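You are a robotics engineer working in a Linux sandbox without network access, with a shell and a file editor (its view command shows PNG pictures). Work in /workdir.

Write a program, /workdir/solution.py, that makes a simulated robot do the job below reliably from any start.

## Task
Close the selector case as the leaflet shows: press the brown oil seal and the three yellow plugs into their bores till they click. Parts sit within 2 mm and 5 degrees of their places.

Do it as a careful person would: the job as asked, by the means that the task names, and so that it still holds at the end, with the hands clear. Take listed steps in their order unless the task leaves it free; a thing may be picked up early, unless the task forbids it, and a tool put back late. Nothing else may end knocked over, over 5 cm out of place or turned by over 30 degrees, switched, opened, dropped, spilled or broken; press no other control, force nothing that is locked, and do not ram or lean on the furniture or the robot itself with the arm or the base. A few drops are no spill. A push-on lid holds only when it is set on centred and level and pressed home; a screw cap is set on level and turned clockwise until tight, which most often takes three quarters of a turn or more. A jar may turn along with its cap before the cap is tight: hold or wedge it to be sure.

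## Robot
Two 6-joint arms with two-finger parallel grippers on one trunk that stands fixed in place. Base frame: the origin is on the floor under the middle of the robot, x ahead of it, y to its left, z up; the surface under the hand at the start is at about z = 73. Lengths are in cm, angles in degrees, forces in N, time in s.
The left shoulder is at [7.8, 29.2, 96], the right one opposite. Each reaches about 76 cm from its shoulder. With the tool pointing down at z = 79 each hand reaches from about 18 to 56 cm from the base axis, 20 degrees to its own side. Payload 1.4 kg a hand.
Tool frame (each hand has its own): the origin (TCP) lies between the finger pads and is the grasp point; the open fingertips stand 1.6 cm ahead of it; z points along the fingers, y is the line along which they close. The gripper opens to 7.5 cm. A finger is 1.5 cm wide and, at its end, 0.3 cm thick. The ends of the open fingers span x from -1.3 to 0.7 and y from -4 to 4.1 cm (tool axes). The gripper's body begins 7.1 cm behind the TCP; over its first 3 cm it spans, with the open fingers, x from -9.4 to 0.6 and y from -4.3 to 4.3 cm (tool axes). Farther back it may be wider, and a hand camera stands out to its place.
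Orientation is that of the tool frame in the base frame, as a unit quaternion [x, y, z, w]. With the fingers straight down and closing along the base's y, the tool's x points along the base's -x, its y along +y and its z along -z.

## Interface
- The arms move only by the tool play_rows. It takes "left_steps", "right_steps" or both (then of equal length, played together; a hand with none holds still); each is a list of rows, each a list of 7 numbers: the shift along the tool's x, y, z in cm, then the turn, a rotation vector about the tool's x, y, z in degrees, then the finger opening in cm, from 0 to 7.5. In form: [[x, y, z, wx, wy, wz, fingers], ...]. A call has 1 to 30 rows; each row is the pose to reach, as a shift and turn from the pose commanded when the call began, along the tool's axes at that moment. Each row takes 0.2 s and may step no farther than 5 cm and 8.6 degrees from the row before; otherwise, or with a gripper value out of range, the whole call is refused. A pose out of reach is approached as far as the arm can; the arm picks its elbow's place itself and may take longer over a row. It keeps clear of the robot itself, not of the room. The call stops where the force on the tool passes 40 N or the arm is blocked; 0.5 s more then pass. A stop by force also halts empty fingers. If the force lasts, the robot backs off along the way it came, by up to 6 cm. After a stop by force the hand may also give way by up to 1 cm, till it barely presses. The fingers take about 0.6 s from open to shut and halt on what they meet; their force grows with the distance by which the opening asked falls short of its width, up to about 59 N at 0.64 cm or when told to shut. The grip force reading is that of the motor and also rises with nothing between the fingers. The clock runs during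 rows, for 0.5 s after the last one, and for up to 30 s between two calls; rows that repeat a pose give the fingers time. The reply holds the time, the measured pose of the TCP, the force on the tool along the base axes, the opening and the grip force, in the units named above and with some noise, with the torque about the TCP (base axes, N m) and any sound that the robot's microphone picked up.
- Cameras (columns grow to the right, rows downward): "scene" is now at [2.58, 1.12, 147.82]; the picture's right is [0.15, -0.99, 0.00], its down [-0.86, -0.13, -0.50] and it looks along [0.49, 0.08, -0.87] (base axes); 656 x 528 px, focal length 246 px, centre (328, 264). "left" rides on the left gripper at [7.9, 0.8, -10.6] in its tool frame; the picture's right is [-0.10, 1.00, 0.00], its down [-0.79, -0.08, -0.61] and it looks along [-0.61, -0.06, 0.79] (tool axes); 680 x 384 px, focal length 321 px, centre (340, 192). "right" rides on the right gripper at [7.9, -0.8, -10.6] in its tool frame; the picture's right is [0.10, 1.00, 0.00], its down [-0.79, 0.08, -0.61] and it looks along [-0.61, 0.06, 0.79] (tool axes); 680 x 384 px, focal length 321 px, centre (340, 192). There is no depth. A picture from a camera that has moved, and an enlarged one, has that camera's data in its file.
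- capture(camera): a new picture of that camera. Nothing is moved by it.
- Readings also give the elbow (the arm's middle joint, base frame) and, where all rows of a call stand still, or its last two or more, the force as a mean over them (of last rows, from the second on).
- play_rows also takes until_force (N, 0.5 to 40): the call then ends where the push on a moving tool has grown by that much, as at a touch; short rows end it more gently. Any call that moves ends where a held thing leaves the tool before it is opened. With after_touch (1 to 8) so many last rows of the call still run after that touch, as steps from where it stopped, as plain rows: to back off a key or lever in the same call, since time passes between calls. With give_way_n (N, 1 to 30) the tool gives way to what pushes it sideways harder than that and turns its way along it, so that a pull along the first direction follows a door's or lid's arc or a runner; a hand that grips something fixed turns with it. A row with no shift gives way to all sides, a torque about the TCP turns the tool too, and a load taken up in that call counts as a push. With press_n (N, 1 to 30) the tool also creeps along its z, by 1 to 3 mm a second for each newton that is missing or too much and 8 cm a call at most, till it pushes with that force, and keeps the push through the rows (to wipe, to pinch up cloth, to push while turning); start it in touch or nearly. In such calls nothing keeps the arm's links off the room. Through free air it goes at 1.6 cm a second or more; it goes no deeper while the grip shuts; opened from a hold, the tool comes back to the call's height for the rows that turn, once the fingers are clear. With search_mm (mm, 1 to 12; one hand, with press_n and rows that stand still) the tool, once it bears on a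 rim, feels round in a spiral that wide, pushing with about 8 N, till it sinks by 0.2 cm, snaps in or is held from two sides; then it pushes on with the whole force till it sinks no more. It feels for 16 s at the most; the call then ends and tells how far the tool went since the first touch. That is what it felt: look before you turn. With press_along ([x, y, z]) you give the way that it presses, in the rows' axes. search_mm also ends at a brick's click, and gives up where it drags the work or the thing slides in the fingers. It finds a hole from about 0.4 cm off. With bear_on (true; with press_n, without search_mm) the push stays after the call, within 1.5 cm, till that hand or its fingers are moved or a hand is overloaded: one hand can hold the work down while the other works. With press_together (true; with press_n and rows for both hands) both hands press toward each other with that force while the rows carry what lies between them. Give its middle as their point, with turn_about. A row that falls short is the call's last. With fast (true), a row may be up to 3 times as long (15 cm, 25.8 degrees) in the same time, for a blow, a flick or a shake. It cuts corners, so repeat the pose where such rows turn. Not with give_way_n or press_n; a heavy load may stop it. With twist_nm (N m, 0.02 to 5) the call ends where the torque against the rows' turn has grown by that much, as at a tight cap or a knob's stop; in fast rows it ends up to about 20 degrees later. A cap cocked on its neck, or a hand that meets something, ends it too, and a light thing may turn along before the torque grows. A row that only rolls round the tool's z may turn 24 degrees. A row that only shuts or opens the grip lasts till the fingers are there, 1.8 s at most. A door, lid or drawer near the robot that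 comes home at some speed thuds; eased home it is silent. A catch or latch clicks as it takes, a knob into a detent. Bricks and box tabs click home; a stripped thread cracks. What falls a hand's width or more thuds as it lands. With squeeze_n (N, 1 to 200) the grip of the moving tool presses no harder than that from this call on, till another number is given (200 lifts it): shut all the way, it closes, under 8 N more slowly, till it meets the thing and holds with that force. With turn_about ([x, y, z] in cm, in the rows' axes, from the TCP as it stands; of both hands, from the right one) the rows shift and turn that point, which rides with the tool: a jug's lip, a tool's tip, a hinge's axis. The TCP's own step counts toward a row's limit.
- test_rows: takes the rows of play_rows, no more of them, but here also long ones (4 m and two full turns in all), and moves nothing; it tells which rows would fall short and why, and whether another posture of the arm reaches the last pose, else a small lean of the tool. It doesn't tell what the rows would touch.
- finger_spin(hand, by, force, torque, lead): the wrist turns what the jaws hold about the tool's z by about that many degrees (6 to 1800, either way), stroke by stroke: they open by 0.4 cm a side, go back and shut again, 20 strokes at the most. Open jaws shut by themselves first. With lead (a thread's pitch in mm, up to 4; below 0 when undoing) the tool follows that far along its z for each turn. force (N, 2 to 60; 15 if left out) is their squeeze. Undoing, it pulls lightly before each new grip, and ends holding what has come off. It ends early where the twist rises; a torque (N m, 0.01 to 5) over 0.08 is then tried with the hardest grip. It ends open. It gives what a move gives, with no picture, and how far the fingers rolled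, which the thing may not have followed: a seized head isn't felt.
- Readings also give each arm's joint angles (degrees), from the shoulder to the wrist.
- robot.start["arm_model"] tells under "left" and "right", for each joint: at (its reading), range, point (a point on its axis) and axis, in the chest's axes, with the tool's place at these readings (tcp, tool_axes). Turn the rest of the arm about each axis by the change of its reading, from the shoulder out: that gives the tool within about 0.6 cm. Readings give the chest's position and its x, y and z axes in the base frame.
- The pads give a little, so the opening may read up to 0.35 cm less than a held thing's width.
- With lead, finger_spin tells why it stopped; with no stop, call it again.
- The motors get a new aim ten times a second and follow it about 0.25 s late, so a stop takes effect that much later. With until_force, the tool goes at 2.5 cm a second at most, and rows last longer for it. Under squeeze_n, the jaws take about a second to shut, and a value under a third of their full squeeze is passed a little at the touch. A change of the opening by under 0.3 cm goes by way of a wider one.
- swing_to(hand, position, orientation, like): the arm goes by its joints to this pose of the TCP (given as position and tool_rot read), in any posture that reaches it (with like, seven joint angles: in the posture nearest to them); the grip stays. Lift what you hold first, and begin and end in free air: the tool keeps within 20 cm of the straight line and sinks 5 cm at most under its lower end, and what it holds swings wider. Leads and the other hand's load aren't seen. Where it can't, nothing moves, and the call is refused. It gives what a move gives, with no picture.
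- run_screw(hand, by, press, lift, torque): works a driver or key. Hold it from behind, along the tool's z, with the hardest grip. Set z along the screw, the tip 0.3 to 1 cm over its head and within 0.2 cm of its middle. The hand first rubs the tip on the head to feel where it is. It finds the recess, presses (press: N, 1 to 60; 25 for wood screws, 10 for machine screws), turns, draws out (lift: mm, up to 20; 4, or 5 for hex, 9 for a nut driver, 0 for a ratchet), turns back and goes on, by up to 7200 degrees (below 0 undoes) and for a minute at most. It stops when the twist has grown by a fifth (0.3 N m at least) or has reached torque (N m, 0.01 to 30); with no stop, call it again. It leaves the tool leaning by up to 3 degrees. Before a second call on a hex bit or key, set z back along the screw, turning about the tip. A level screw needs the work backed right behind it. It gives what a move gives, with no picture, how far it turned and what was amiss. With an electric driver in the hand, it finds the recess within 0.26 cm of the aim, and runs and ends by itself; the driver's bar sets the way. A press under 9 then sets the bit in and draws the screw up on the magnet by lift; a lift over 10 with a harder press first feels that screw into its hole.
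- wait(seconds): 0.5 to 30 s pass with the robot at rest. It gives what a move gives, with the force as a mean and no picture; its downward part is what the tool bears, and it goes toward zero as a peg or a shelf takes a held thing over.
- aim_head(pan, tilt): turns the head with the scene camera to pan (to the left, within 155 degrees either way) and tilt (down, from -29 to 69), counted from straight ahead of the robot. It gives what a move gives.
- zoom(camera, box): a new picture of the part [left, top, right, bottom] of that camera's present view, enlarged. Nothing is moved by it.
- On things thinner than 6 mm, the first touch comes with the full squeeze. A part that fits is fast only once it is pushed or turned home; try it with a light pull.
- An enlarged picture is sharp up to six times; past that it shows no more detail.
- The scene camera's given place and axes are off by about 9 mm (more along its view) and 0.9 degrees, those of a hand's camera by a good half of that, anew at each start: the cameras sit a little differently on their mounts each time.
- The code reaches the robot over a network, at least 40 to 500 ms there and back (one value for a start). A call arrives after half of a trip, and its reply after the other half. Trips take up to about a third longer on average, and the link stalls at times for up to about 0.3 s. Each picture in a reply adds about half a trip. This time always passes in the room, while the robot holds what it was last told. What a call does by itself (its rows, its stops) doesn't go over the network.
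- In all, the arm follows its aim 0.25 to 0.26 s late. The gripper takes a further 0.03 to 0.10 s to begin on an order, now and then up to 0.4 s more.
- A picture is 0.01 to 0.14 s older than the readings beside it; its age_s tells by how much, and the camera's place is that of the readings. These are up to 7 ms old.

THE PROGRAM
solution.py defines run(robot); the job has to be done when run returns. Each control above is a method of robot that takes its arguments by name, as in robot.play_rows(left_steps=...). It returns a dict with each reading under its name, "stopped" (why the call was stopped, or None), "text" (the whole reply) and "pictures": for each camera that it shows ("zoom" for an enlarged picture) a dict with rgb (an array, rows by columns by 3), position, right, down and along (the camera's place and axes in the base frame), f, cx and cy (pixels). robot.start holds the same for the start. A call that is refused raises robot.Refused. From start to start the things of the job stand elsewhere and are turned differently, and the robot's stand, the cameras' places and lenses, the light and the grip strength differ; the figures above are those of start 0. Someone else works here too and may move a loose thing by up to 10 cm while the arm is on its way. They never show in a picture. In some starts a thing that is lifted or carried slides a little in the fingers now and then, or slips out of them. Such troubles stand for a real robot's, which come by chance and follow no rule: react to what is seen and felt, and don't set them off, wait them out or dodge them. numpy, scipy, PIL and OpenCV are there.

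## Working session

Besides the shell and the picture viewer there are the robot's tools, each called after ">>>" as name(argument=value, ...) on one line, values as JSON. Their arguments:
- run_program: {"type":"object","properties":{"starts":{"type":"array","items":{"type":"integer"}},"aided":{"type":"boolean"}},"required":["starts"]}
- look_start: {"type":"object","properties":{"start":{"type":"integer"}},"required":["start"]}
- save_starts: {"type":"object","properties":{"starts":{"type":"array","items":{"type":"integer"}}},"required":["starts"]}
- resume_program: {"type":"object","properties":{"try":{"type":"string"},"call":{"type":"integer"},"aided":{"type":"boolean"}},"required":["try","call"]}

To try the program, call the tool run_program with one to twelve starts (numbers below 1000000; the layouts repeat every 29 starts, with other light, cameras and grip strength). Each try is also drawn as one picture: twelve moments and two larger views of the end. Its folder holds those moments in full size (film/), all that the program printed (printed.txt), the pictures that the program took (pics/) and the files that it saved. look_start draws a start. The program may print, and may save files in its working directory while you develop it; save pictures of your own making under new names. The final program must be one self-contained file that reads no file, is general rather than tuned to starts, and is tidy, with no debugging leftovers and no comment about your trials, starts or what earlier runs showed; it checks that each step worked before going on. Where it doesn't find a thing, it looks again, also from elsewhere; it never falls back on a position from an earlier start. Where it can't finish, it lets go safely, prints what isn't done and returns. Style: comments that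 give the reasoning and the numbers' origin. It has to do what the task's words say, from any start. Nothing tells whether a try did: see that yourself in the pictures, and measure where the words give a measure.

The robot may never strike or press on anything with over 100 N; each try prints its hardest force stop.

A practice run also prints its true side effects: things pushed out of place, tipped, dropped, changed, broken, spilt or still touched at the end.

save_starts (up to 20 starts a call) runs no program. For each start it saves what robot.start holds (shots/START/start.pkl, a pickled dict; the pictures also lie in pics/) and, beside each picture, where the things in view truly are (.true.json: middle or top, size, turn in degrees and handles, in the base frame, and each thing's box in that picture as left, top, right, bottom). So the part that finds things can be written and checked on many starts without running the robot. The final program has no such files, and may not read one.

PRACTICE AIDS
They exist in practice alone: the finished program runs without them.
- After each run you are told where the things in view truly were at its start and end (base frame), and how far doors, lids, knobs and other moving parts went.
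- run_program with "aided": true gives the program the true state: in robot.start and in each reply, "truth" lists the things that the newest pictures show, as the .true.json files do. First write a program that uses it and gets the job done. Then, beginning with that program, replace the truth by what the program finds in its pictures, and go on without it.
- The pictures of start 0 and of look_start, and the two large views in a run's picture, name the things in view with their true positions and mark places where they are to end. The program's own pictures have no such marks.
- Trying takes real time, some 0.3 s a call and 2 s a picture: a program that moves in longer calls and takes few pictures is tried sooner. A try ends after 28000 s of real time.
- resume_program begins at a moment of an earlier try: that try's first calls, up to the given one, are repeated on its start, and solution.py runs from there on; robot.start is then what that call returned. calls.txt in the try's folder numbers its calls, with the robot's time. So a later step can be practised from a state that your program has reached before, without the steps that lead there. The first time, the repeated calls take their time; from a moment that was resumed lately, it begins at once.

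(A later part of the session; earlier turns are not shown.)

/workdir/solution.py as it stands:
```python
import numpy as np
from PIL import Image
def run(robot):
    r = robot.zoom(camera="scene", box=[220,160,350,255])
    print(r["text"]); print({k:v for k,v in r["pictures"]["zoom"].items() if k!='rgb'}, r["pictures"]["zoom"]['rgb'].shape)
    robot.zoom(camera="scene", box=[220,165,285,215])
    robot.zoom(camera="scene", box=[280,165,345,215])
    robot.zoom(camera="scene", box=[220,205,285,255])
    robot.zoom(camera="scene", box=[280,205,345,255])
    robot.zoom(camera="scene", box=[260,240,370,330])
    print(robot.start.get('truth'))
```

View /workdir/runs/002_start12/film.png

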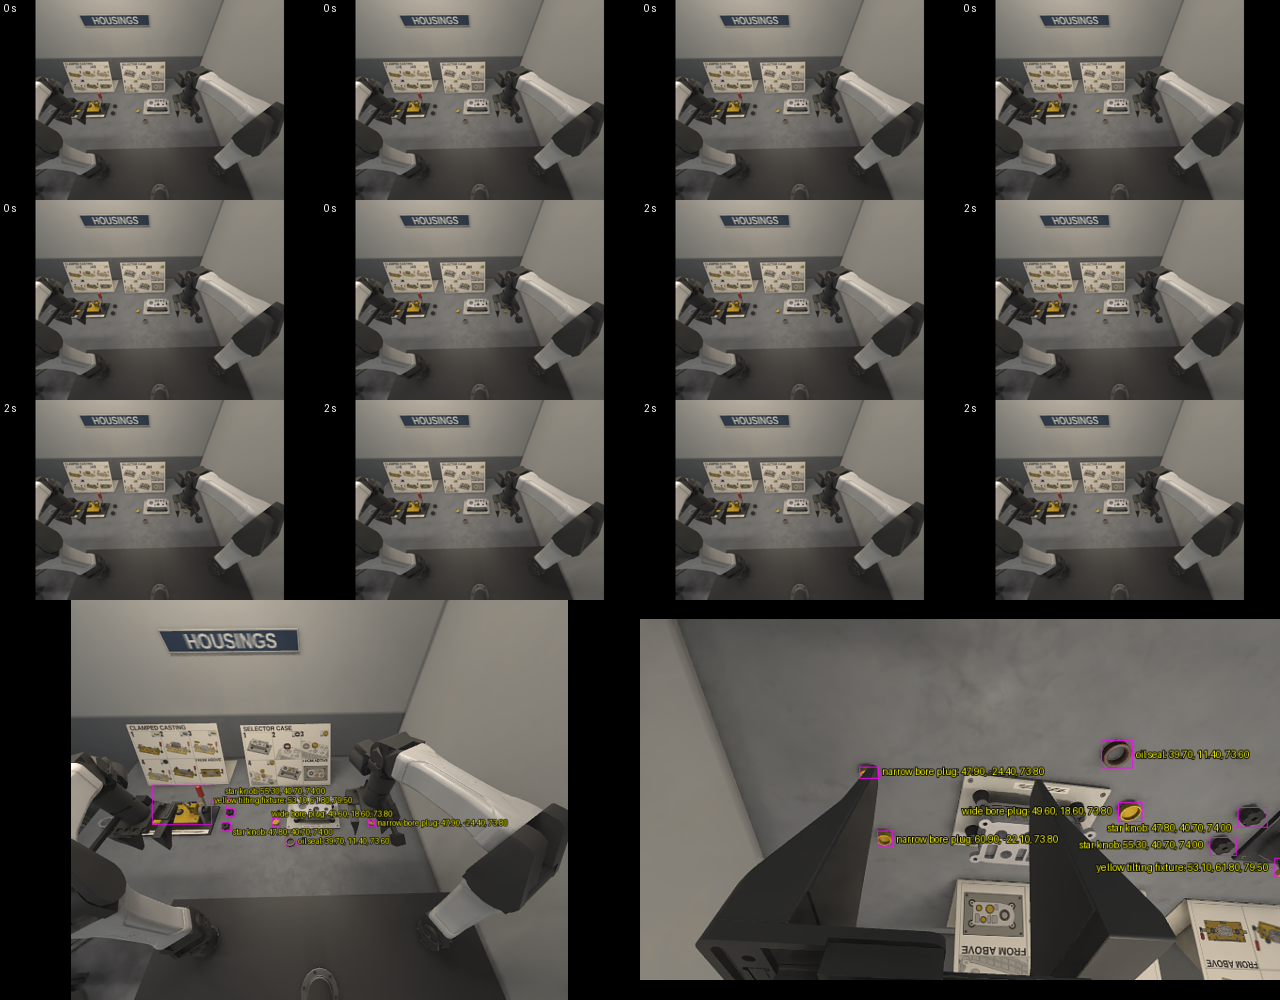

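```bash
cd /workdir; python3 -c "
from PIL import Image
W=Image.new('RGB',(656*3,528*2))
for i in range(6):
    W.paste(Image.open(f'runs/002_start12/pics/00{i+1}_zoom.png'),(656*(i%3),528*(i//3)))
W.save('pics/z.png')
"
```

```text
(no output)
```

View /workdir/pics/z.png

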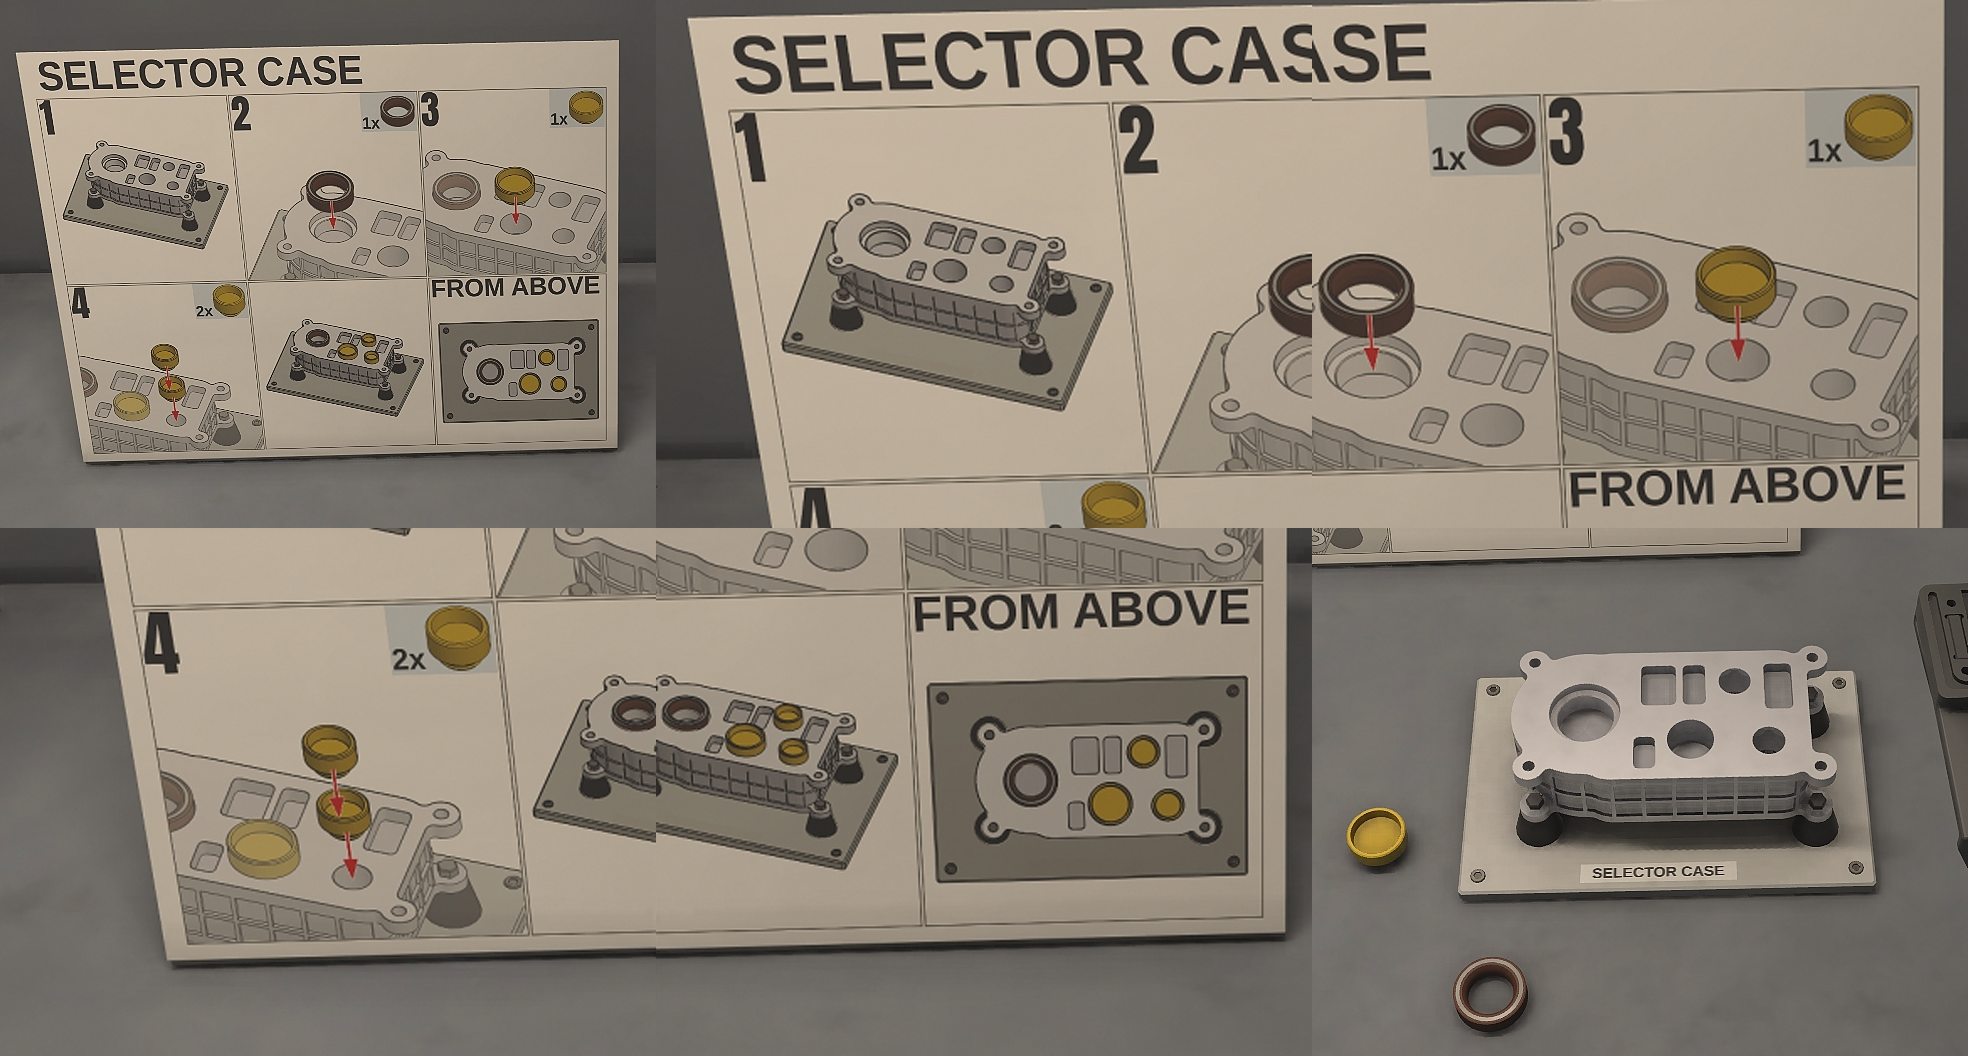

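```bash
mkdir -p /workdir/dev; cd /workdir/dev; cat > kin.py <<'EOF'
import math
import numpy as np
import cv2
from scipy.optimize import least_squares
from scipy.spatial.transform import Rotation

UP = np.array([0.0, 0.0, 1.0])

def unit(v):
    v = np.asarray(v, float)
    return v / np.linalg.norm(v)

def rot(vec_deg):
    return cv2.Rodrigues(np.radians(np.asarray(vec_deg, float)))[0]

def rotvec(R):
    return np.degrees(Rotation.from_matrix(R).as_rotvec())

def pose(R, p):
    T = np.eye(4)
    T[:3, :3], T[:3, 3] = R, p
    return T

def inv(T):
    return pose(T[:3, :3].T, -T[:3, :3].T @ T[:3, 3])

def apply(T, pts):
    return np.asarray(pts, float) @ T[:3, :3].T + T[:3, 3]

def nearest_rotation(M):
    u, _, vt = np.linalg.svd(np.asarray(M, float))
    return u @ vt

def tool_axes(heading, lean):
    """Fingers lean forward by `lean` from straight down, toward `heading`; they close level."""
    return rot([0, 0, heading]) @ rot([0, -lean, 0]) @ np.diag([-1.0, 1.0, -1.0])

class Kinematics:
    JOINTS = [0, 1, 3, 4, 5, 6]
    def __init__(self, start, side):
        m = start["arm_model"][side]
        chest = pose(nearest_rotation(np.array(start["chest axes"]).T), start["chest position"])
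        self.at = np.array(m["at"])[self.JOINTS]
        self.limits = np.array(m["range"])[self.JOINTS]
        self.points = apply(chest, np.array(m["point"])[self.JOINTS])
        self.axes = np.array([unit(chest[:3, :3] @ m["axis"][j]) for j in self.JOINTS])
        self.tool = chest @ pose(nearest_rotation(np.array(m["tool_axes"]).T), m["tcp"])

    def forward(self, q):
        T, points, axes = np.eye(4), [], []
        for a, p, d in zip(self.axes, self.points, q - self.at):
            points.append(apply(T, p))
            axes.append(T[:3, :3] @ a)
            R = rot(a * d)
            T = T @ pose(R, p - R @ p)
        return T @ self.tool, np.array(points), np.array(axes)

    def solve(self, goal, q=None):
        q = np.array(self.at if q is None else q, float)
        for _ in range(60):
            T, points, axes = self.forward(q)
            err = np.r_[goal[:3, 3] - T[:3, 3], 20 * np.radians(rotvec(goal[:3, :3] @ T[:3, :3].T))]
            if np.linalg.norm(err) < 0.02:
                return q
            J = np.r_[np.cross(axes, T[:3, 3] - points).T, 20 * axes.T]
            dq = np.degrees(J.T @ np.linalg.solve(J @ J.T + 0.5 * np.eye(6), err))
            q = np.clip(q + dq * min(1, 20 / np.abs(dq).max()), *self.limits.T)
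        return None
EOF
cat > t1.py <<'EOF'
from kin import *
import pickle
d=pickle.load(open('../shots/0/start.pkl','rb'))
K=Kinematics(d,'right')
print(K.forward(K.at)[0], d['right_position'], Rotation.from_quat(d['right_tool_rot']).as_matrix())
for z in (74.5,83,90):
  print('z',z)
  for r in range(16,72,4):
    s=''
    for lean in (-20,-10,0,10,15,20,25,30,40,50,60):
        q=K.solve(pose(tool_axes(30,lean),[6+r*math.cos(.5236),-30+r*.5,z]))
        s+= '      -      ' if q is None else ' %3.0f/%3.0f/%3.0f '%tuple(q[1:4])
    print(r,s)
EOF
python3 t1.py
```

```text
[[-9.99509827e-01 -1.55037891e-02  2.71981385e-02  2.67585755e+01]
 [-1.54957029e-02  9.99879805e-01  5.08058846e-04 -7.11535386e+00]
 [-2.72027463e-02  8.63555346e-05 -9.99629933e-01  1.02070000e+02]
 [ 0.00000000e+00  0.00000000e+00  0.00000000e+00  1.00000000e+00]] [26.75, -7.12, 102.06] [[-9.99480135e-01 -1.59958411e-02  2.79927219e-02]
 [-1.59958411e-02  9.99872033e-01  2.23941775e-04]
 [-2.79927219e-02 -2.23941775e-04 -9.99608102e-01]]
z 74.5
16   34/132/ 34   25/142/ 23   17/152/ 12    9/161/ -0    6/166/ -7    3/171/-14       -            -            -            -            -      
20   39/122/ 40   30/132/ 28   22/142/ 16   15/152/  3   12/157/ -4   10/162/-12    9/167/-21    9/172/-31       -            -            -      
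24   44/110/ 46   35/121/ 33   28/132/ 20   21/143/  7   18/148/ -1   16/153/ -9   14/158/-17   14/163/-27   19/172/-51       -            -      
28   50/ 98/ 52   41/110/ 39   33/121/ 25   26/133/ 11   24/138/  3   21/143/ -5   20/148/-13   19/153/-22   21/163/-44   33/170/-72       -      
32   57/ 83/ 60   47/ 97/ 45   39/110/ 31   32/122/ 16   29/128/  8   27/133/ -0   25/139/ -9   24/144/-18   25/153/-38   31/161/-62       -      
36   65/ 66/ 69   54/ 83/ 53   46/ 97/ 37   38/111/ 21   35/117/ 13   32/123/  5   30/128/ -4   29/134/-13   29/144/-32   33/152/-54   43/157/-79 
40   78/ 39/ 83   63/ 65/ 62   53/ 83/ 44   45/ 98/ 27   41/105/ 19   38/111/ 10   36/117/  2   34/123/ -7   33/134/-27   35/142/-47   42/148/-70 
44       -        77/ 37/ 76   62/ 65/ 53   52/ 84/ 34   48/ 92/ 25   45/ 99/ 16   42/106/  7   40/112/ -2   38/123/-21   39/132/-41   44/138/-62 
48       -            -        75/ 38/ 67   61/ 66/ 43   56/ 76/ 33   52/ 85/ 23   49/ 93/ 14   46/100/  4   43/112/-15   43/121/-34   47/128/-55 
52       -            -            -        74/ 40/ 56   66/ 56/ 43   60/ 68/ 32   56/ 77/ 21   53/ 86/ 11   49/ 99/ -8   48/110/-28   50/117/-48 
56       -            -            -            -            -        73/ 43/ 44   66/ 58/ 31   61/ 69/ 20   56/ 85/ -1   53/ 97/-21   54/106/-40 
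60       -            -            -            -            -            -            -        73/ 44/ 32   64/ 68/  8   60/ 83/-13   60/ 93/-33 
64       -            -            -            -            -            -            -            -        76/ 43/ 21   68/ 65/ -3   66/ 78/-24 
68       -            -            -            -            -            -            -            -            -        81/ 38/ 11   75/ 58/-14 
z 83
16   17/129/ 53    7/137/ 46   -4/145/ 39  -15/153/ 32  -21/157/ 29  -27/160/ 27  -34/164/ 25  -41/168/ 23       -            -            -      
20   24/119/ 57   15/127/ 48    5/136/ 39   -5/145/ 30  -10/149/ 26  -15/154/ 21  -20/158/ 17  -25/162/ 13  -36/171/  5       -            -      
24   31/108/ 61   22/117/ 51   13/127/ 41    4/136/ 30   -0/141/ 25   -5/146/ 19   -9/151/ 13  -13/155/  8  -20/165/ -5  -25/175/-20       -      
28   39/ 95/ 66   29/106/ 55   20/116/ 43   12/127/ 31    8/132/ 25    4/137/ 19    0/142/ 12   -3/147/  6   -8/157/ -9  -10/167/-27       -      
32   47/ 80/ 73   37/ 93/ 60   28/105/ 47   20/116/ 34   16/122/ 27   12/128/ 20    9/133/ 13    6/138/  6    1/149/-10   -0/159/-29    5/168/-52 
36   56/ 62/ 81   45/ 78/ 66   36/ 92/ 52   27/105/ 38   23/111/ 30   20/117/ 23   16/123/ 15   13/129/  8    9/140/ -9    8/150/-28   11/159/-50 
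40       -        56/ 60/ 75   44/ 78/ 58   35/ 93/ 42   31/100/ 34   27/106/ 27   24/113/ 19   21/119/ 11   16/130/ -7   15/141/-25   17/149/-46 
44       -            -        55/ 59/ 67   43/ 78/ 48   39/ 86/ 40   35/ 94/ 31   31/101/ 23   28/108/ 14   23/120/ -3   21/131/-22   23/140/-42 
48       -            -        76/ 18/ 86   54/ 60/ 57   48/ 70/ 47   43/ 80/ 37   39/ 88/ 28   36/ 95/ 19   30/109/  1   28/120/-18   28/129/-38 
52       -            -            -        72/ 24/ 74   60/ 48/ 57   53/ 61/ 45   48/ 72/ 35   44/ 81/ 25   38/ 96/  6   34/109/-13   34/119/-33 
56       -            -            -            -            -        70/ 29/ 61   60/ 50/ 45   54/ 63/ 33   46/ 82/ 12   41/ 96/ -8   40/107/-27 
60       -            -            -            -            -            -            -        69/ 34/ 47   55/ 64/ 20   49/ 82/ -1   47/ 94/-21 
64       -            -            -            -            -            -            -            -        70/ 37/ 34   58/ 64/  8   55/ 79/-13 
68       -            -            -            -            -            -            -            -            -        73/ 35/ 22   64/ 60/ -4 
z 90
16    8/122/ 70   -2/128/ 64  -12/134/ 58  -23/140/ 53  -29/144/ 50  -35/147/ 48  -41/150/ 46  -47/153/ 44  -61/159/ 42  -78/165/ 43       -      
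20   16/112/ 72    7/119/ 65   -3/126/ 57  -13/134/ 49  -18/138/ 46  -24/141/ 42  -29/145/ 39  -35/149/ 35  -46/157/ 29  -60/165/ 25  -76/172/ 24 
24   24/101/ 75   15/109/ 66    6/117/ 57   -4/126/ 48   -9/130/ 43  -13/135/ 39  -18/139/ 34  -23/144/ 29  -33/153/ 20  -43/162/ 11  -53/171/  2 
28   33/ 88/ 80   23/ 98/ 69   14/107/ 59    5/117/ 48    0/122/ 43   -4/127/ 37   -9/132/ 32  -13/137/ 26  -21/147/ 14  -28/157/  2  -34/166/-12 
32   42/ 73/ 86   32/ 85/ 74   22/ 96/ 62   13/107/ 49    9/113/ 43    5/118/ 37    0/124/ 31   -4/129/ 24  -11/140/ 11  -16/150/ -4  -20/160/-20 
36       -        41/ 69/ 80   31/ 83/ 66   22/ 96/ 52   17/102/ 45   13/109/ 39    9/114/ 32    5/120/ 25   -1/132/ 10   -6/142/ -6   -8/152/-24 
40       -            -        41/ 67/ 72   30/ 83/ 56   26/ 91/ 49   21/ 98/ 41   17/104/ 34   13/111/ 26    7/123/ 10    3/134/ -6    1/144/-25 
44       -            -        54/ 45/ 82   40/ 68/ 62   35/ 77/ 54   30/ 85/ 45   26/ 92/ 37   22/100/ 29   15/113/ 12   11/124/ -5    9/135/-24 
48       -            -            -        53/ 45/ 72   45/ 59/ 61   40/ 69/ 51   35/ 79/ 42   30/ 87/ 33   23/102/ 15   18/114/ -3   16/125/-22 
52       -            -            -            -        64/ 24/ 77   52/ 48/ 60   45/ 61/ 49   40/ 72/ 39   31/ 89/ 19   26/103/  1   24/115/-18 
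56       -            -            -            -            -            -        61/ 32/ 62   51/ 52/ 47   41/ 74/ 25   34/ 90/  5   31/103/-14 
60       -            -            -            -            -            -            -            -        52/ 55/ 34   43/ 76/ 11   39/ 90/ -9 
64       -            -            -            -            -            -            -            -            -        54/ 56/ 20   48/ 75/ -2 
68       -            -            -            -            -            -            -            -            -            -        58/ 54/  7 
```

```bash
cd /workdir/dev; cat > t2.py <<'EOF'
from kin import *
import pickle
d=pickle.load(open('../shots/0/start.pkl','rb'))
K=Kinematics(d,'right')
leans=list(range(-60,61,10))
for z,r in ((82,52),(82,56),(82,60),(74.5,60),(74.5,64),(74.5,68)):
  print('z',z,'r',r); print('    ',''.join('%9d'%l for l in leans))
  for h in range(0,181,15):
    s=''
    for lean in leans:
        q=K.solve(pose(tool_axes(h,lean),[6+r,-30,z]),[0,50,70,30,90,-min(h,110)])
        if q is None: q=K.solve(pose(tool_axes(h,lean),[6+r,-30,z]),[0,50,70,30,90,min(h,110)])
        s+= '     -   ' if q is None else ' %3.0f/%4.0f'%(q[2],q[5])
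    print('%4d'%h,s)
EOF
python3 t2.py
```

```text
z 82 r 52
           -60      -50      -40      -30      -20      -10        0       10       20       30       40       50       60
   0      -        -        -        -        -        -        -     28/  -0  63/  -0  82/  -0  97/  -0 109/  -0 119/  -0
  15      -        -        -        -        -        -        -     28/ -14  62/ -15  81/ -14  95/ -14 107/ -12 117/ -10
  30      -        -        -        -        -        -        -     28/ -29  60/ -29  77/ -29  91/ -28 102/ -25 111/ -22
  45      -        -        -        -        -        -        -     29/ -43  56/ -44  71/ -45  83/ -44  93/ -41 101/ -37
  60      -        -        -        -        -        -        -     29/ -58  50/ -60  62/ -61  71/ -62  78/ -61  85/ -58
  75      -        -        -        -        -        -        -     30/ -73  41/ -76  48/ -78  53/ -81  55/ -84  55/ -87
  90      -        -        -        -        -     22/ -82  29/ -85  30/ -88  28/ -92  20/ -96     -        -        -   
 105   49/ -83  53/ -86  54/ -89  54/ -92  52/ -94  48/ -97  42/-100  31/-104     -        -        -        -        -   
 120   86/-113  84/-110  80/-109  76/-110  70/-111  62/-113  51/-116     -        -        -        -        -        -   
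 135      -        -        -        -        -        -        -        -        -        -        -        -        -   
 150      -        -        -        -        -        -        -        -        -        -        -        -        -   
 165      -        -        -        -        -        -        -        -        -        -        -        -        -   
 180      -        -        -        -        -        -        -        -        -        -        -        -        -   
z 82 r 56
           -60      -50      -40      -30      -20      -10        0       10       20       30       40       50       60
   0      -        -        -        -        -        -        -        -     32/  -0  64/  -0  83/  -0  97/  -0 107/  -0
  15      -        -        -        -        -        -        -        -     31/ -15  63/ -14  81/ -13  95/ -12 105/ -10
  30      -        -        -        -        -        -        -        -     22/ -29  58/ -29  76/ -28  89/ -25  99/ -21
  45      -        -        -        -        -        -        -        -        -     49/ -44  66/ -43  78/ -41  88/ -36
  60      -        -        -        -        -        -        -        -        -     31/ -61  49/ -61  60/ -60  69/ -57
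  75      -        -        -        -        -        -        -        -        -        -        -        -        -   
  90      -        -        -        -        -        -        -        -        -        -        -        -        -   
 105      -        -        -        -        -        -        -        -        -        -        -        -        -   
 120   72/-115  68/-112  63/-111  57/-111  47/-112  31/-114     -        -        -        -        -        -        -   
 135      -        -        -        -        -        -        -        -        -        -        -        -        -   
 150      -        -        -        -        -        -        -        -        -        -        -        -        -   
 165      -        -        -        -        -        -        -        -        -        -        -        -        -   
 180      -        -        -        -        -        -        -        -        -        -        -        -        -   
z 82 r 60
           -60      -50      -40      -30      -20      -10        0       10       20       30       40       50       60
   0      -        -        -        -        -        -        -        -        -     37/  -0  65/  -0  82/  -0  94/  -0
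  15      -        -        -        -        -        -        -        -        -     33/ -14  63/ -13  80/ -12  92/ -10
  30      -        -        -        -        -        -        -        -        -        -     56/ -27  73/ -25  85/ -21
  45      -        -        -        -        -        -        -        -        -        -     40/ -43  60/ -40  73/ -35
  60      -        -        -        -        -        -        -        -        -        -        -     27/ -59  46/ -56
  75      -        -        -        -        -        -        -        -        -        -        -        -        -   
  90      -        -        -        -        -        -        -        -        -        -        -        -        -   
 105      -        -        -        -        -        -        -        -        -        -        -        -        -   
 120   52/-117  45/-113  36/-112     -        -        -        -        -        -        -        -        -        -   
 135      -        -        -        -        -        -        -        -        -        -        -        -        -   
 150      -        -        -        -        -        -        -        -        -        -        -        -        -   
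 165      -        -        -        -        -        -        -        -        -        -        -        -        -   
 180      -        -        -        -        -        -        -        -        -        -        -        -        -   
z 74.5 r 60
           -60      -50      -40      -30      -20      -10        0       10       20       30       40       50       60
   0      -        -        -        -        -        -        -        -        -     44/  -0  68/  -0  83/  -0  93/  -0
  15      -        -        -        -        -        -        -        -        -     42/ -14  66/ -13  81/ -12  91/ -10
  30      -        -        -        -        -        -        -        -        -     32/ -29  59/ -27  74/ -25  84/ -21
  45      -        -        -        -        -        -        -        -        -        -     46/ -43  62/ -40  72/ -35
  60      -        -        -        -        -        -        -        -        -        -        -     34/ -59  47/ -56
  75      -        -        -        -        -        -        -        -        -        -        -        -        -   
  90      -        -        -        -        -        -        -        -        -        -        -        -        -   
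 105      -        -        -        -        -        -        -        -        -        -        -        -        -   
 120   44/-117  41/-113  34/-112  15/-112     -        -        -        -        -        -        -        -        -   
 135      -        -        -        -        -        -        -        -        -        -        -        -        -   
 150      -        -        -        -        -        -        -        -        -        -        -        -        -   
 165      -        -        -        -        -        -        -        -        -        -        -        -        -   
 180      -        -        -        -        -        -        -        -        -        -        -        -        -   
z 74.5 r 64
           -60      -50      -40      -30      -20      -10        0       10       20       30       40       50       60
   0      -        -        -        -        -        -        -        -        -        -     43/  -0  65/  -0  78/  -0
  15      -        -        -        -        -        -        -        -        -        -     39/ -13  63/ -12  75/  -9
  30      -        -        -        -        -        -        -        -        -        -     20/ -27  54/ -24  67/ -20
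  45      -        -        -        -        -        -        -        -        -        -        -     30/ -39  51/ -34
  60      -        -        -        -        -        -        -        -        -        -        -        -        -   
  75      -        -        -        -        -        -        -        -        -        -        -        -        -   
  90      -        -        -        -        -        -        -        -        -        -        -        -        -   
 105      -        -        -        -        -        -        -        -        -        -        -        -        -   
 120      -        -        -        -        -        -        -        -        -        -        -        -        -   
 135      -        -        -        -        -        -        -        -        -        -        -        -        -   
 150      -        -        -        -        -        -        -        -        -        -        -        -        -   
 165      -        -        -        -        -        -        -        -        -        -        -        -        -   
 180      -        -        -        -        -        -        -        -        -        -        -        -        -   
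z 74.5 r 68
           -60      -50      -40      -30      -20      -10        0       10       20       30       40       50       60
   0      -        -        -        -        -        -        -        -        -        -        -     38/  -0  59/  -0
  15      -        -        -        -        -        -        -        -        -        -        -     32/ -11  55/  -9
  30      -        -        -        -        -        -        -        -        -        -        -        -     43/ -20
  45      -        -        -        -        -        -        -        -        -        -        -        -        -   
  60      -        -        -        -        -        -        -        -        -        -        -        -        -   
  75      -        -        -        -        -        -        -        -        -        -        -        -        -   
  90      -        -        -        -        -        -        -        -        -        -        -        -        -   
 105      -        -        -        -        -        -        -        -        -        -        -        -        -   
 120      -        -        -        -        -        -        -        -        -        -        -        -        -   
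 135      -        -        -        -        -        -        -        -        -        -        -        -        -   
 150      -        -        -        -        -        -        -        -        -        -        -        -        -   
 165      -        -        -        -        -        -        -        -        -        -        -        -        -   
 180      -        -        -        -        -        -        -        -        -        -        -        -        -   
```

```bash
cd /workdir/dev; cat > t3.py <<'EOF'
from kin import *
import pickle,json,glob
# plate centre pixels read off the contact sheets
px={0:(218,172),1:(598,188),2:(1025,175),3:(1480,228),4:(203,483),5:(625,485),6:(1010,475),7:(1397,502),8:(212,780),9:(620,780),
10:(195,167),11:(610,188),12:(992,213),13:(1425,180),14:(186,477),15:(625,490),16:(975,470),17:(1393,473),18:(158,812),19:(577,773)}
for i in range(20):
    d=pickle.load(open(f'../shots/{i}/start.pkl','rb'))
    p=d['pictures']['scene']
    u,v=px[i]; j=i%10; u=u-400*(j%4)+128; v=v-300*(j//4)+70
    ray=p['along']+p['right']*(u-p['cx'])/p['f']+p['down']*(v-p['cy'])/p['f']
    P=p['position']+ray*(77-p['position'][2])/ray[2]
    S={}
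    for f in glob.glob(f'../shots/{i}/pics/*.true.json'):
        for t in json.load(open(f))['things']:
            if 'plug' in t['name'] or 'seal' in t['name']: S[(t['name'],tuple(t['centre']))]=t
    rr=lambda P:(round(math.hypot(P[0]-6,P[1]-30)),round(math.hypot(P[0]-6,P[1]+30)))
    print(i,P.round(0),rr(P),[(k[0][:1],rr(k[1])) for k in sorted(S)], p['f'], d['pictures']['left']['f'], d['pictures']['right']['f'])
EOF
python3 t3.py
```

```text
0 [52.  2. 77.] (54, 57) [('n', (45, 42)), ('n', (65, 47)), ('o', (35, 47)), ('w', (45, 67))] 245.7 320.6 320.6
1 [54. -3. 77.] (58, 55) [('n', (51, 41)), ('n', (72, 48)), ('o', (41, 60)), ('w', (71, 65))] 245.5 320.6 320.6
2 [57.  4. 77.] (57, 61) [('n', (43, 49)), ('n', (44, 60)), ('o', (46, 68)), ('w', (49, 50))] 316.3 320.6 320.6
3 [53.  2. 77.] (55, 57) [('n', (39, 41)), ('n', (67, 67)), ('o', (40, 65)), ('w', (47, 70))] 284.2 320.6 320.6
4 [52. -2. 77.] (56, 54) [('n', (63, 38)), ('n', (77, 49)), ('o', (38, 49)), ('w', (60, 74))] 267.0 320.6 320.6
5 [ 37. -34.  77.] (71, 32) [('n', (86, 42)), ('n', (85, 51)), ('o', (54, 33)), ('w', (60, 18))] 295.6 320.6 320.6
6 [ 53. -10.  77.] (61, 51) [('n', (79, 46)), ('n', (75, 51)), ('o', (48, 37)), ('w', (48, 64))] 266.0 320.6 320.6
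7 [49. -1. 77.] (53, 52) [('n', (77, 47)), ('n', (70, 50)), ('o', (37, 64)), ('w', (60, 75))] 291.9 320.6 320.6
8 [52.  1. 77.] (54, 55) [('n', (52, 34)), ('n', (66, 51)), ('o', (49, 41)), ('w', (34, 58))] 244.8 320.6 320.6
9 [53. -2. 77.] (57, 54) [('n', (50, 42)), ('n', (53, 72)), ('o', (39, 51)), ('w', (46, 68))] 246.1 320.6 320.6
10 [53.  2. 77.] (55, 56) [('n', (44, 36)), ('n', (66, 52)), ('o', (47, 43)), ('w', (31, 59))] 286.3 320.6 320.6
11 [50. -4. 77.] (56, 51) [('n', (53, 36)), ('n', (43, 58)), ('o', (50, 73)), ('w', (48, 66))] 286.8 320.6 320.6
12 [49.  1. 77.] (52, 54) [('n', (69, 42)), ('n', (76, 55)), ('o', (38, 53)), ('w', (45, 65))] 254.7 320.6 320.6
13 [34. 36. 77.] (29, 71) [('n', (16, 59)), ('n', (51, 76)), ('o', (39, 68)), ('w', (39, 87))] 281.2 320.6 320.6
14 [ 40. -36.  77.] (75, 35) [('n', (85, 31)), ('n', (89, 39)), ('o', (65, 43)), ('w', (54, 33))] 274.1 320.6 320.6
15 [52. -2. 77.] (56, 54) [('n', (44, 41)), ('n', (62, 41)), ('o', (40, 63)), ('w', (64, 84))] 258.4 320.6 320.6
16 [52. -4. 77.] (57, 53) [('n', (43, 40)), ('n', (71, 49)), ('o', (41, 55)), ('w', (47, 44))] 306.1 320.6 320.6
17 [ 42. -38.  77.] (77, 37) [('n', (65, 26)), ('n', (94, 45)), ('o', (56, 30)), ('w', (69, 46))] 339.7 320.6 320.6
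18 [50. 22. 77.] (45, 68) [('n', (52, 58)), ('n', (63, 72)), ('o', (61, 84)), ('w', (38, 58))] 265.9 320.6 320.6
19 [51.  1. 77.] (54, 55) [('n', (49, 40)), ('n', (68, 48)), ('o', (36, 51)), ('w', (39, 61))] 252.7 320.6 320.6
```

```bash
cd /workdir/dev; cat > rob0.py <<'EOF'

import pickle, json
class Dev:
    def __init__(self, robot):
        self.robot = robot
        self.state = dict(robot.start)
        self.kin = {s: Kinematics(robot.start, s) for s in ("left", "right")} if "arm_model" in robot.start else None
        self.grip = {s: self.state[s+"_width"] for s in ("left", "right")}
        self.n = 0
    def take(self, r):
        self.state.update({k: v for k, v in r.items() if k != "pictures"})
        return r
    def T(self, side):
        return pose(Rotation.from_quat(self.state[side + "_tool_rot"]).as_matrix(), self.state[side + "_position"])
    def q(self, side):
        return np.array(self.state[side + "_joint angles"])[Kinematics.JOINTS]
    def play(self, side, rows, **kw):
        return self.take(self.robot.play_rows(**{side + "_steps": [[float(x) for x in r] for r in rows]}, **kw))
    def goto(self, side, goal, step=2.5, hold=0, **kw):
        D = inv(self.T(side)) @ goal
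        d, w = D[:3, 3], rotvec(D[:3, :3])
        n = int(min(30-hold, max(1, math.ceil(np.linalg.norm(d) / step), math.ceil(np.linalg.norm(w) / 6))))
        rows = [[*(d * k / n), *(w * k / n), self.grip[side]] for k in range(1, n + 1)]
        return self.play(side, rows + rows[-1:] * hold, **kw)
    def shift(self, side, v, **kw):
        T = self.T(side); T[:3, 3] += v
        return self.goto(side, T, **kw)
    def swing(self, side, goal):
        return self.take(self.robot.swing_to(hand=side, position=[float(x) for x in goal[:3, 3]], orientation=[float(x) for x in Rotation.from_matrix(goal[:3, :3]).as_quat()]))
    def save(self, name, r):
        p = list(r["pictures"].values())[0]
        pickle.dump((p, {k: v for k, v in self.state.items() if k != 'pictures'}), open(name + ".pkl", "wb"))
        return p
    def zoom(self, cam, box, name):
        return self.save(name, self.robot.zoom(camera=cam, box=[int(b) for b in box]))
    def capture(self, cam, name):
        return self.save(name, self.robot.capture(camera=cam))
def proj(p, P):
    d = np.asarray(P, float) - p["position"]
    z = d @ p["along"]
    return np.stack([p["cx"] + p["f"] * (d @ p["right"]) / z, p["cy"] + p["f"] * (d @ p["down"]) / z], -1)
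EOF
cat > e1.py <<'EOF'

def run(robot):
    D = Dev(robot)
    C = np.array([37., -34, 80])
    r = D.swing("left", pose(tool_axes(20, 0), [30, 40, 100])); print(r["text"]); print(r.keys())
    k = 0
    for h, lean, dist in ((-35, -15, 22), (-35, 5, 22), (30, -10, 22), (-90, -10, 22), (-35, 30, 20)):
        R = tool_axes(h, lean)
        along = R @ np.array([-0.61, 0.06, 0.79]); down = R @ np.array([-0.79, 0.08, -0.61])
        cam = C - unit(along - 0.25 * down) * dist
        goal = pose(R, cam - R @ np.array([7.9, -0.8, -10.6]))
        print(goal[:3, 3], D.kin["right"].solve(goal))
        if D.kin["right"].solve(goal) is None: continue
        r = D.goto("right", goal); print(r["text"], list(r["pictures"]))
        p = D.capture("right", f"v{k}")
        u, v = proj(p, C)
        D.zoom("right", [u - 170, max(0, v - 96), u + 170, max(0, v - 96) + 192], f"z{k}")
        k += 1
    D.shift("right", [0, 0, 10])
    D.swing("right", pose(tool_axes(-80, 0), [12, -55, 100]))
    p = D.capture("scene", "s0")
    u, v = proj(p, C - [0, 0, 2])
    D.zoom("scene", [u - 55, v - 44, u + 55, v + 44], "s1")
EOF
cat kin.py rob0.py e1.py > ../solution.py
```

```text
(no output)
```

>>> run_program(starts=[5], aided=true)

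```text
start 5: the program ran to its end; ended at 19 s after 20 calls; force stops 0; side effects: none; picture: runs/003_start5/film.png
truly, at the start (base frame, cm): oil seal middle [35.5, -15.7, 73.6], turned -157.0 degrees; wide bore plug middle [23.5, -26.9, 73.8], turned -27.0 degrees; narrow bore plug middle [44.4, -46.6, 73.8], turned -78.0 degrees; narrow bore plug middle [55.9, -38.4, 73.8], turned -32.0 degrees; star knob middle [62.6, -5.0, 74.0], turned -135.0 degrees
truly, at the end (base frame, cm): oil seal middle [35.5, -15.7, 73.6], turned -157.0 degrees; wide bore plug middle [23.5, -26.9, 73.8], turned -27.0 degrees; narrow bore plug middle [44.4, -46.6, 73.8], turned -78.0 degrees; narrow bore plug middle [55.9, -38.4, 73.8], turned -32.0 degrees; leaflet middle [51.2, -64.7, 86.3], turned -133.0 degrees
2.3, 3.3]
left_ft_torque: [0.05, 0.15, 0.04]
left_width: 7.52
left_finger_force: 0.2
left_joint angles: [-22.2, 8.5, 0.0, 91.7, 81.3, 90.7, -1.6]
left_elbow: [11.54, 32.25, 122.02]
right_position: [38.45, -33.75, 89.82]
right_tool_rot: [-0.229, 0.972, -0.038, -0.048]
right_ft_force: [-8.9, -1.4, -1.3]
right_ft_torque: [0.12, -0.15, -0.08]
right_width: 7.5
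right_finger_force: 0.1
right_joint angles: [-0.3, 26.6, 0.0, 91.9, 65.9, 95.6, -26.6]
right_elbow: [19.96, -29.77, 119.51]
right joints allow a turn about the tool's z of: [150.0, -90.0]
chest position: [-0.01, -0.0, 95.98]
chest axes: [[1.0, 0.0, 0.0], [0.0, 1.0, 0.0], [0.0, 0.0, 1.0]]
head pan, tilt: [-31.3, 58.8] []
[ 36.94529364 -34.75616199  89.55284162] [-21.16375583  17.51448787 106.18758696  59.93902571  80.68073794
  68.54181672]
time: 12.9
left_position: [29.96, 40.13, 99.76]
left_tool_rot: [-0.179, 0.984, 0.004, -0.014]
left_ft_force: [6.0, 2.9, 3.0]
left_ft_torque: [0.0, 0.12, 0.05]
left_width: 7.52
left_finger_force: 0.0
left_joint angles: [-22.2, 8.4, 0.0, 91.8, 81.3, 90.7, -1.6]
left_elbow: [11.33, 32.37, 121.99]
right_position: [36.39, -35.11, 88.94]
right_tool_rot: [0.678, 0.73, 0.023, -0.08]
right_ft_force: [6.9, -1.5, 0.2]
right_ft_torque: [-0.06, 0.16, 0.06]
right_width: 7.5
right_finger_force: 0.0
right_joint angles: [-20.2, 21.1, 0.0, 102.7, 63.8, 84.1, 65.2]
right_elbow: [16.79, -34.09, 120.65]
right joints allow a turn about the tool's z of: [50.0, -190.0]
chest position: [-0.01, -0.0, 95.98]
chest axes: [[1.0, 0.0, 0.0], [0.0, 1.0, 0.0], [0.0, 0.0, 1.0]]
head pan, tilt: [-31.3, 58.8] []
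[ 33.77602332 -31.71447647  86.61905988] [  2.05547543  -6.58790147 139.44634316  22.40250583 107.53890656
  33.18227203]
time: 15.9
left_position: [29.95, 40.12, 99.76]
left_tool_rot: [-0.179, 0.984, 0.004, -0.014]
left_ft_force: [5.8, 2.8, 3.3]
left_ft_torque: [0.03, 0.12, 0.05]
left_width: 7.52
left_finger_force: 0.0
left_joint angles: [-22.2, 8.4, 0.0, 91.9, 81.3, 90.7, -1.6]
left_elbow: [11.33, 32.37, 121.99]
right_position: [34.08, -31.3, 86.66]
right_tool_rot: [0.323, 0.914, -0.067, 0.237]
right_ft_force: [4.7, -0.3, 1.7]
right_ft_torque: [0.12, 0.12, -0.01]
right_width: 7.5
right_finger_force: 0.0
right_joint angles: [1.9, -5.3, 0.0, 137.8, 24.2, 106.7, 37.4]
right_elbow: [5.43, -29.84, 122.13]
right joints allow a turn about the tool's z of: [80.0, -160.0]
chest position: [-0.01, -0.0, 95.98]
chest axes: [[1.0, 0.0, 0.0], [0.0, 1.0, 0.0], [0.0, 0.0, 1.0]]
head pan, tilt: [-31.3, 58.8] []
```

```bash
cd /workdir; ls runs/003_start5 runs/003_start5/pics; head -60 runs/003_start5/printed.txt; cat > dev/mont.py <<'EOF'
import sys
from PIL import Image
out,cols=sys.argv[1],int(sys.argv[2]); fs=sys.argv[3:]
ims=[Image.open(f).convert('RGB') for f in fs]
w=max(i.width for i in ims);h=max(i.height for i in ims)
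W=Image.new('RGB',(w*cols,h*((len(ims)+cols-1)//cols)))
for k,i in enumerate(ims): W.paste(i,(w*(k%cols),h*(k//cols)))
if W.width>2000: W=W.resize((2000,W.height*2000//W.width),Image.LANCZOS)
W.save(out)
EOF
python3 dev/mont.py pics/z.png 3 $(ls runs/003_start5/pics/*.png | tail -n +4)
```

```text
runs/003_start5:
calls.txt
film
film.png
pics
printed.txt
s0.pkl
s1.pkl
solution.py
v0.pkl
v1.pkl
v2.pkl
v3.pkl
v4.pkl
z0.pkl
z1.pkl
z2.pkl
z3.pkl
z4.pkl

runs/003_start5/pics:
000_left.json
000_left.png
000_right.json
000_right.png
000_scene.json
000_scene.png
003_right.json
003_right.png
004_zoom.json
004_zoom.png
007_right.json
007_right.png
008_zoom.json
008_zoom.png
010_right.json
010_right.png
011_zoom.json
011_zoom.png
014_right.json
014_right.png
015_zoom.json
015_zoom.png
017_right.json
017_right.png
018_zoom.json
018_zoom.png
022_scene.json
022_scene.png
023_zoom.json
023_zoom.png
time: 1.7
left_position: [30.02, 40.09, 99.83]
left_tool_rot: [-0.19, 0.982, 0.005, -0.015]
left_ft_force: [6.7, 3.1, 3.3]
left_ft_torque: [0.05, 0.13, 0.1]
left_width: 7.52
left_finger_force: 0.1
left_joint angles: [-22.1, 8.6, 0.0, 91.5, 81.5, 90.9, -0.2]
left_elbow: [11.54, 32.25, 122.02]
right_position: [27.41, -28.77, 97.52]
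right_tool_rot: [-0.005, 1.0, 0.001, 0.009]
right_ft_force: [-0.6, -0.4, -0.2]
right_ft_torque: [-0.04, -0.03, -0.01]
right_width: 7.5
right_finger_force: 0.1
right_joint angles: [2.8, -3.9, 0.0, 109.3, 73.6, 90.0, 2.3]
right_elbow: [5.93, -29.99, 122.38]
chest position: [-0.01, -0.0, 95.98]
chest axes: [[1.0, 0.0001, 0.0], [-0.0001, 1.0, 0.0], [0.0, 0.0, 1.0]]
head pan, tilt: [-31.3, 58.8]
dict_keys(['stopped', 'text', 'time', 'left_position', 'left_tool_rot', 'left_ft_force', 'left_ft_torque', 'left_width', 'left_finger_force', 'left_joint angles', 'left_elbow', 'right_position', 'right_tool_rot', 'right_ft_force', 'right_ft_torque', 'right_width', 'right_finger_force', 'right_joint angles', 'right_elbow', 'chest position', 'chest axes', 'head pan, tilt', 'truth', 'pictures'])
[ 38.26769002 -34.95443024  89.45058632] [-14.09793124  36.52293724  80.15311957  77.37604807  84.70355073
  20.25108588]
time: 3.6
left_position: [29.96, 40.17, 99.8]
left_tool_rot: [-0.179, 0.984, 0.003, -0.015]
left_ft_force: [7.2, 2.6, 3.9]
left_ft_torque: [0.05, 0.09, 0.07]
left_width: 7.52
left_finger_force: 0.0
left_joint angles: [-22.3, 8.5, 0.0, 91.6, 81.4, 90.7, -1.7]
left_elbow: [11.54, 32.25, 122.02]
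right_position: [38.43, -35.33, 89.35]
right_tool_rot: [0.284, 0.953, 0.028, -0.105]
right_ft_force: [-8.3, 2.5, -2.3]
right_ft_torque: [-0.13, -0.13, 0.08]
right_width: 7.5
right_finger_force: 0.0
right_joint angles: [-13.8, 35.1, 0.0, 81.7, 75.0, 86.3, 19.1]
right_elbow: [22.7, -34.03, 117.25]
right joints allow a turn about the tool's z of: [100.0, -140.0]
chest position: [-0.01, -0.0, 95.98]
chest axes: [[1.0, 0.0, 0.0], [0.0, 1.0, 0.0], [0.0, 0.0, 1.0]]
head pan, tilt: [-31.3, 58.8] []
[ 35.54160893 -33.04560771  89.42304556] [ -8.42566794  12.68063305 109.53115801  53.31352345  92.23738051
  26.48967365]
time: 5.0
left_position: [29.95, 40.17, 99.79]
left_tool_rot: [-0.179, 0.984, 0.003, -0.015]
left_ft_force: [6.0, 3.0, 3.4]
left_ft_torque: [0.01, 0.13, 0.11]
left_width: 7.52
left_finger_force: 0.1
left_joint angles: [-22.3, 8.5, 0.0, 91.7, 81.4, 90.7, -1.7]
left_elbow: [11.54, 32.25, 122.02]
right_position: [34.65, -32.26, 89.71]
right_tool_rot: [0.309, 0.951, 0.005, -0.009]
right_ft_force: [5.1, -2.0, 0.9]
right_ft_torque: [0.12, 0.11, 0.03]
right_width: 7.5
```

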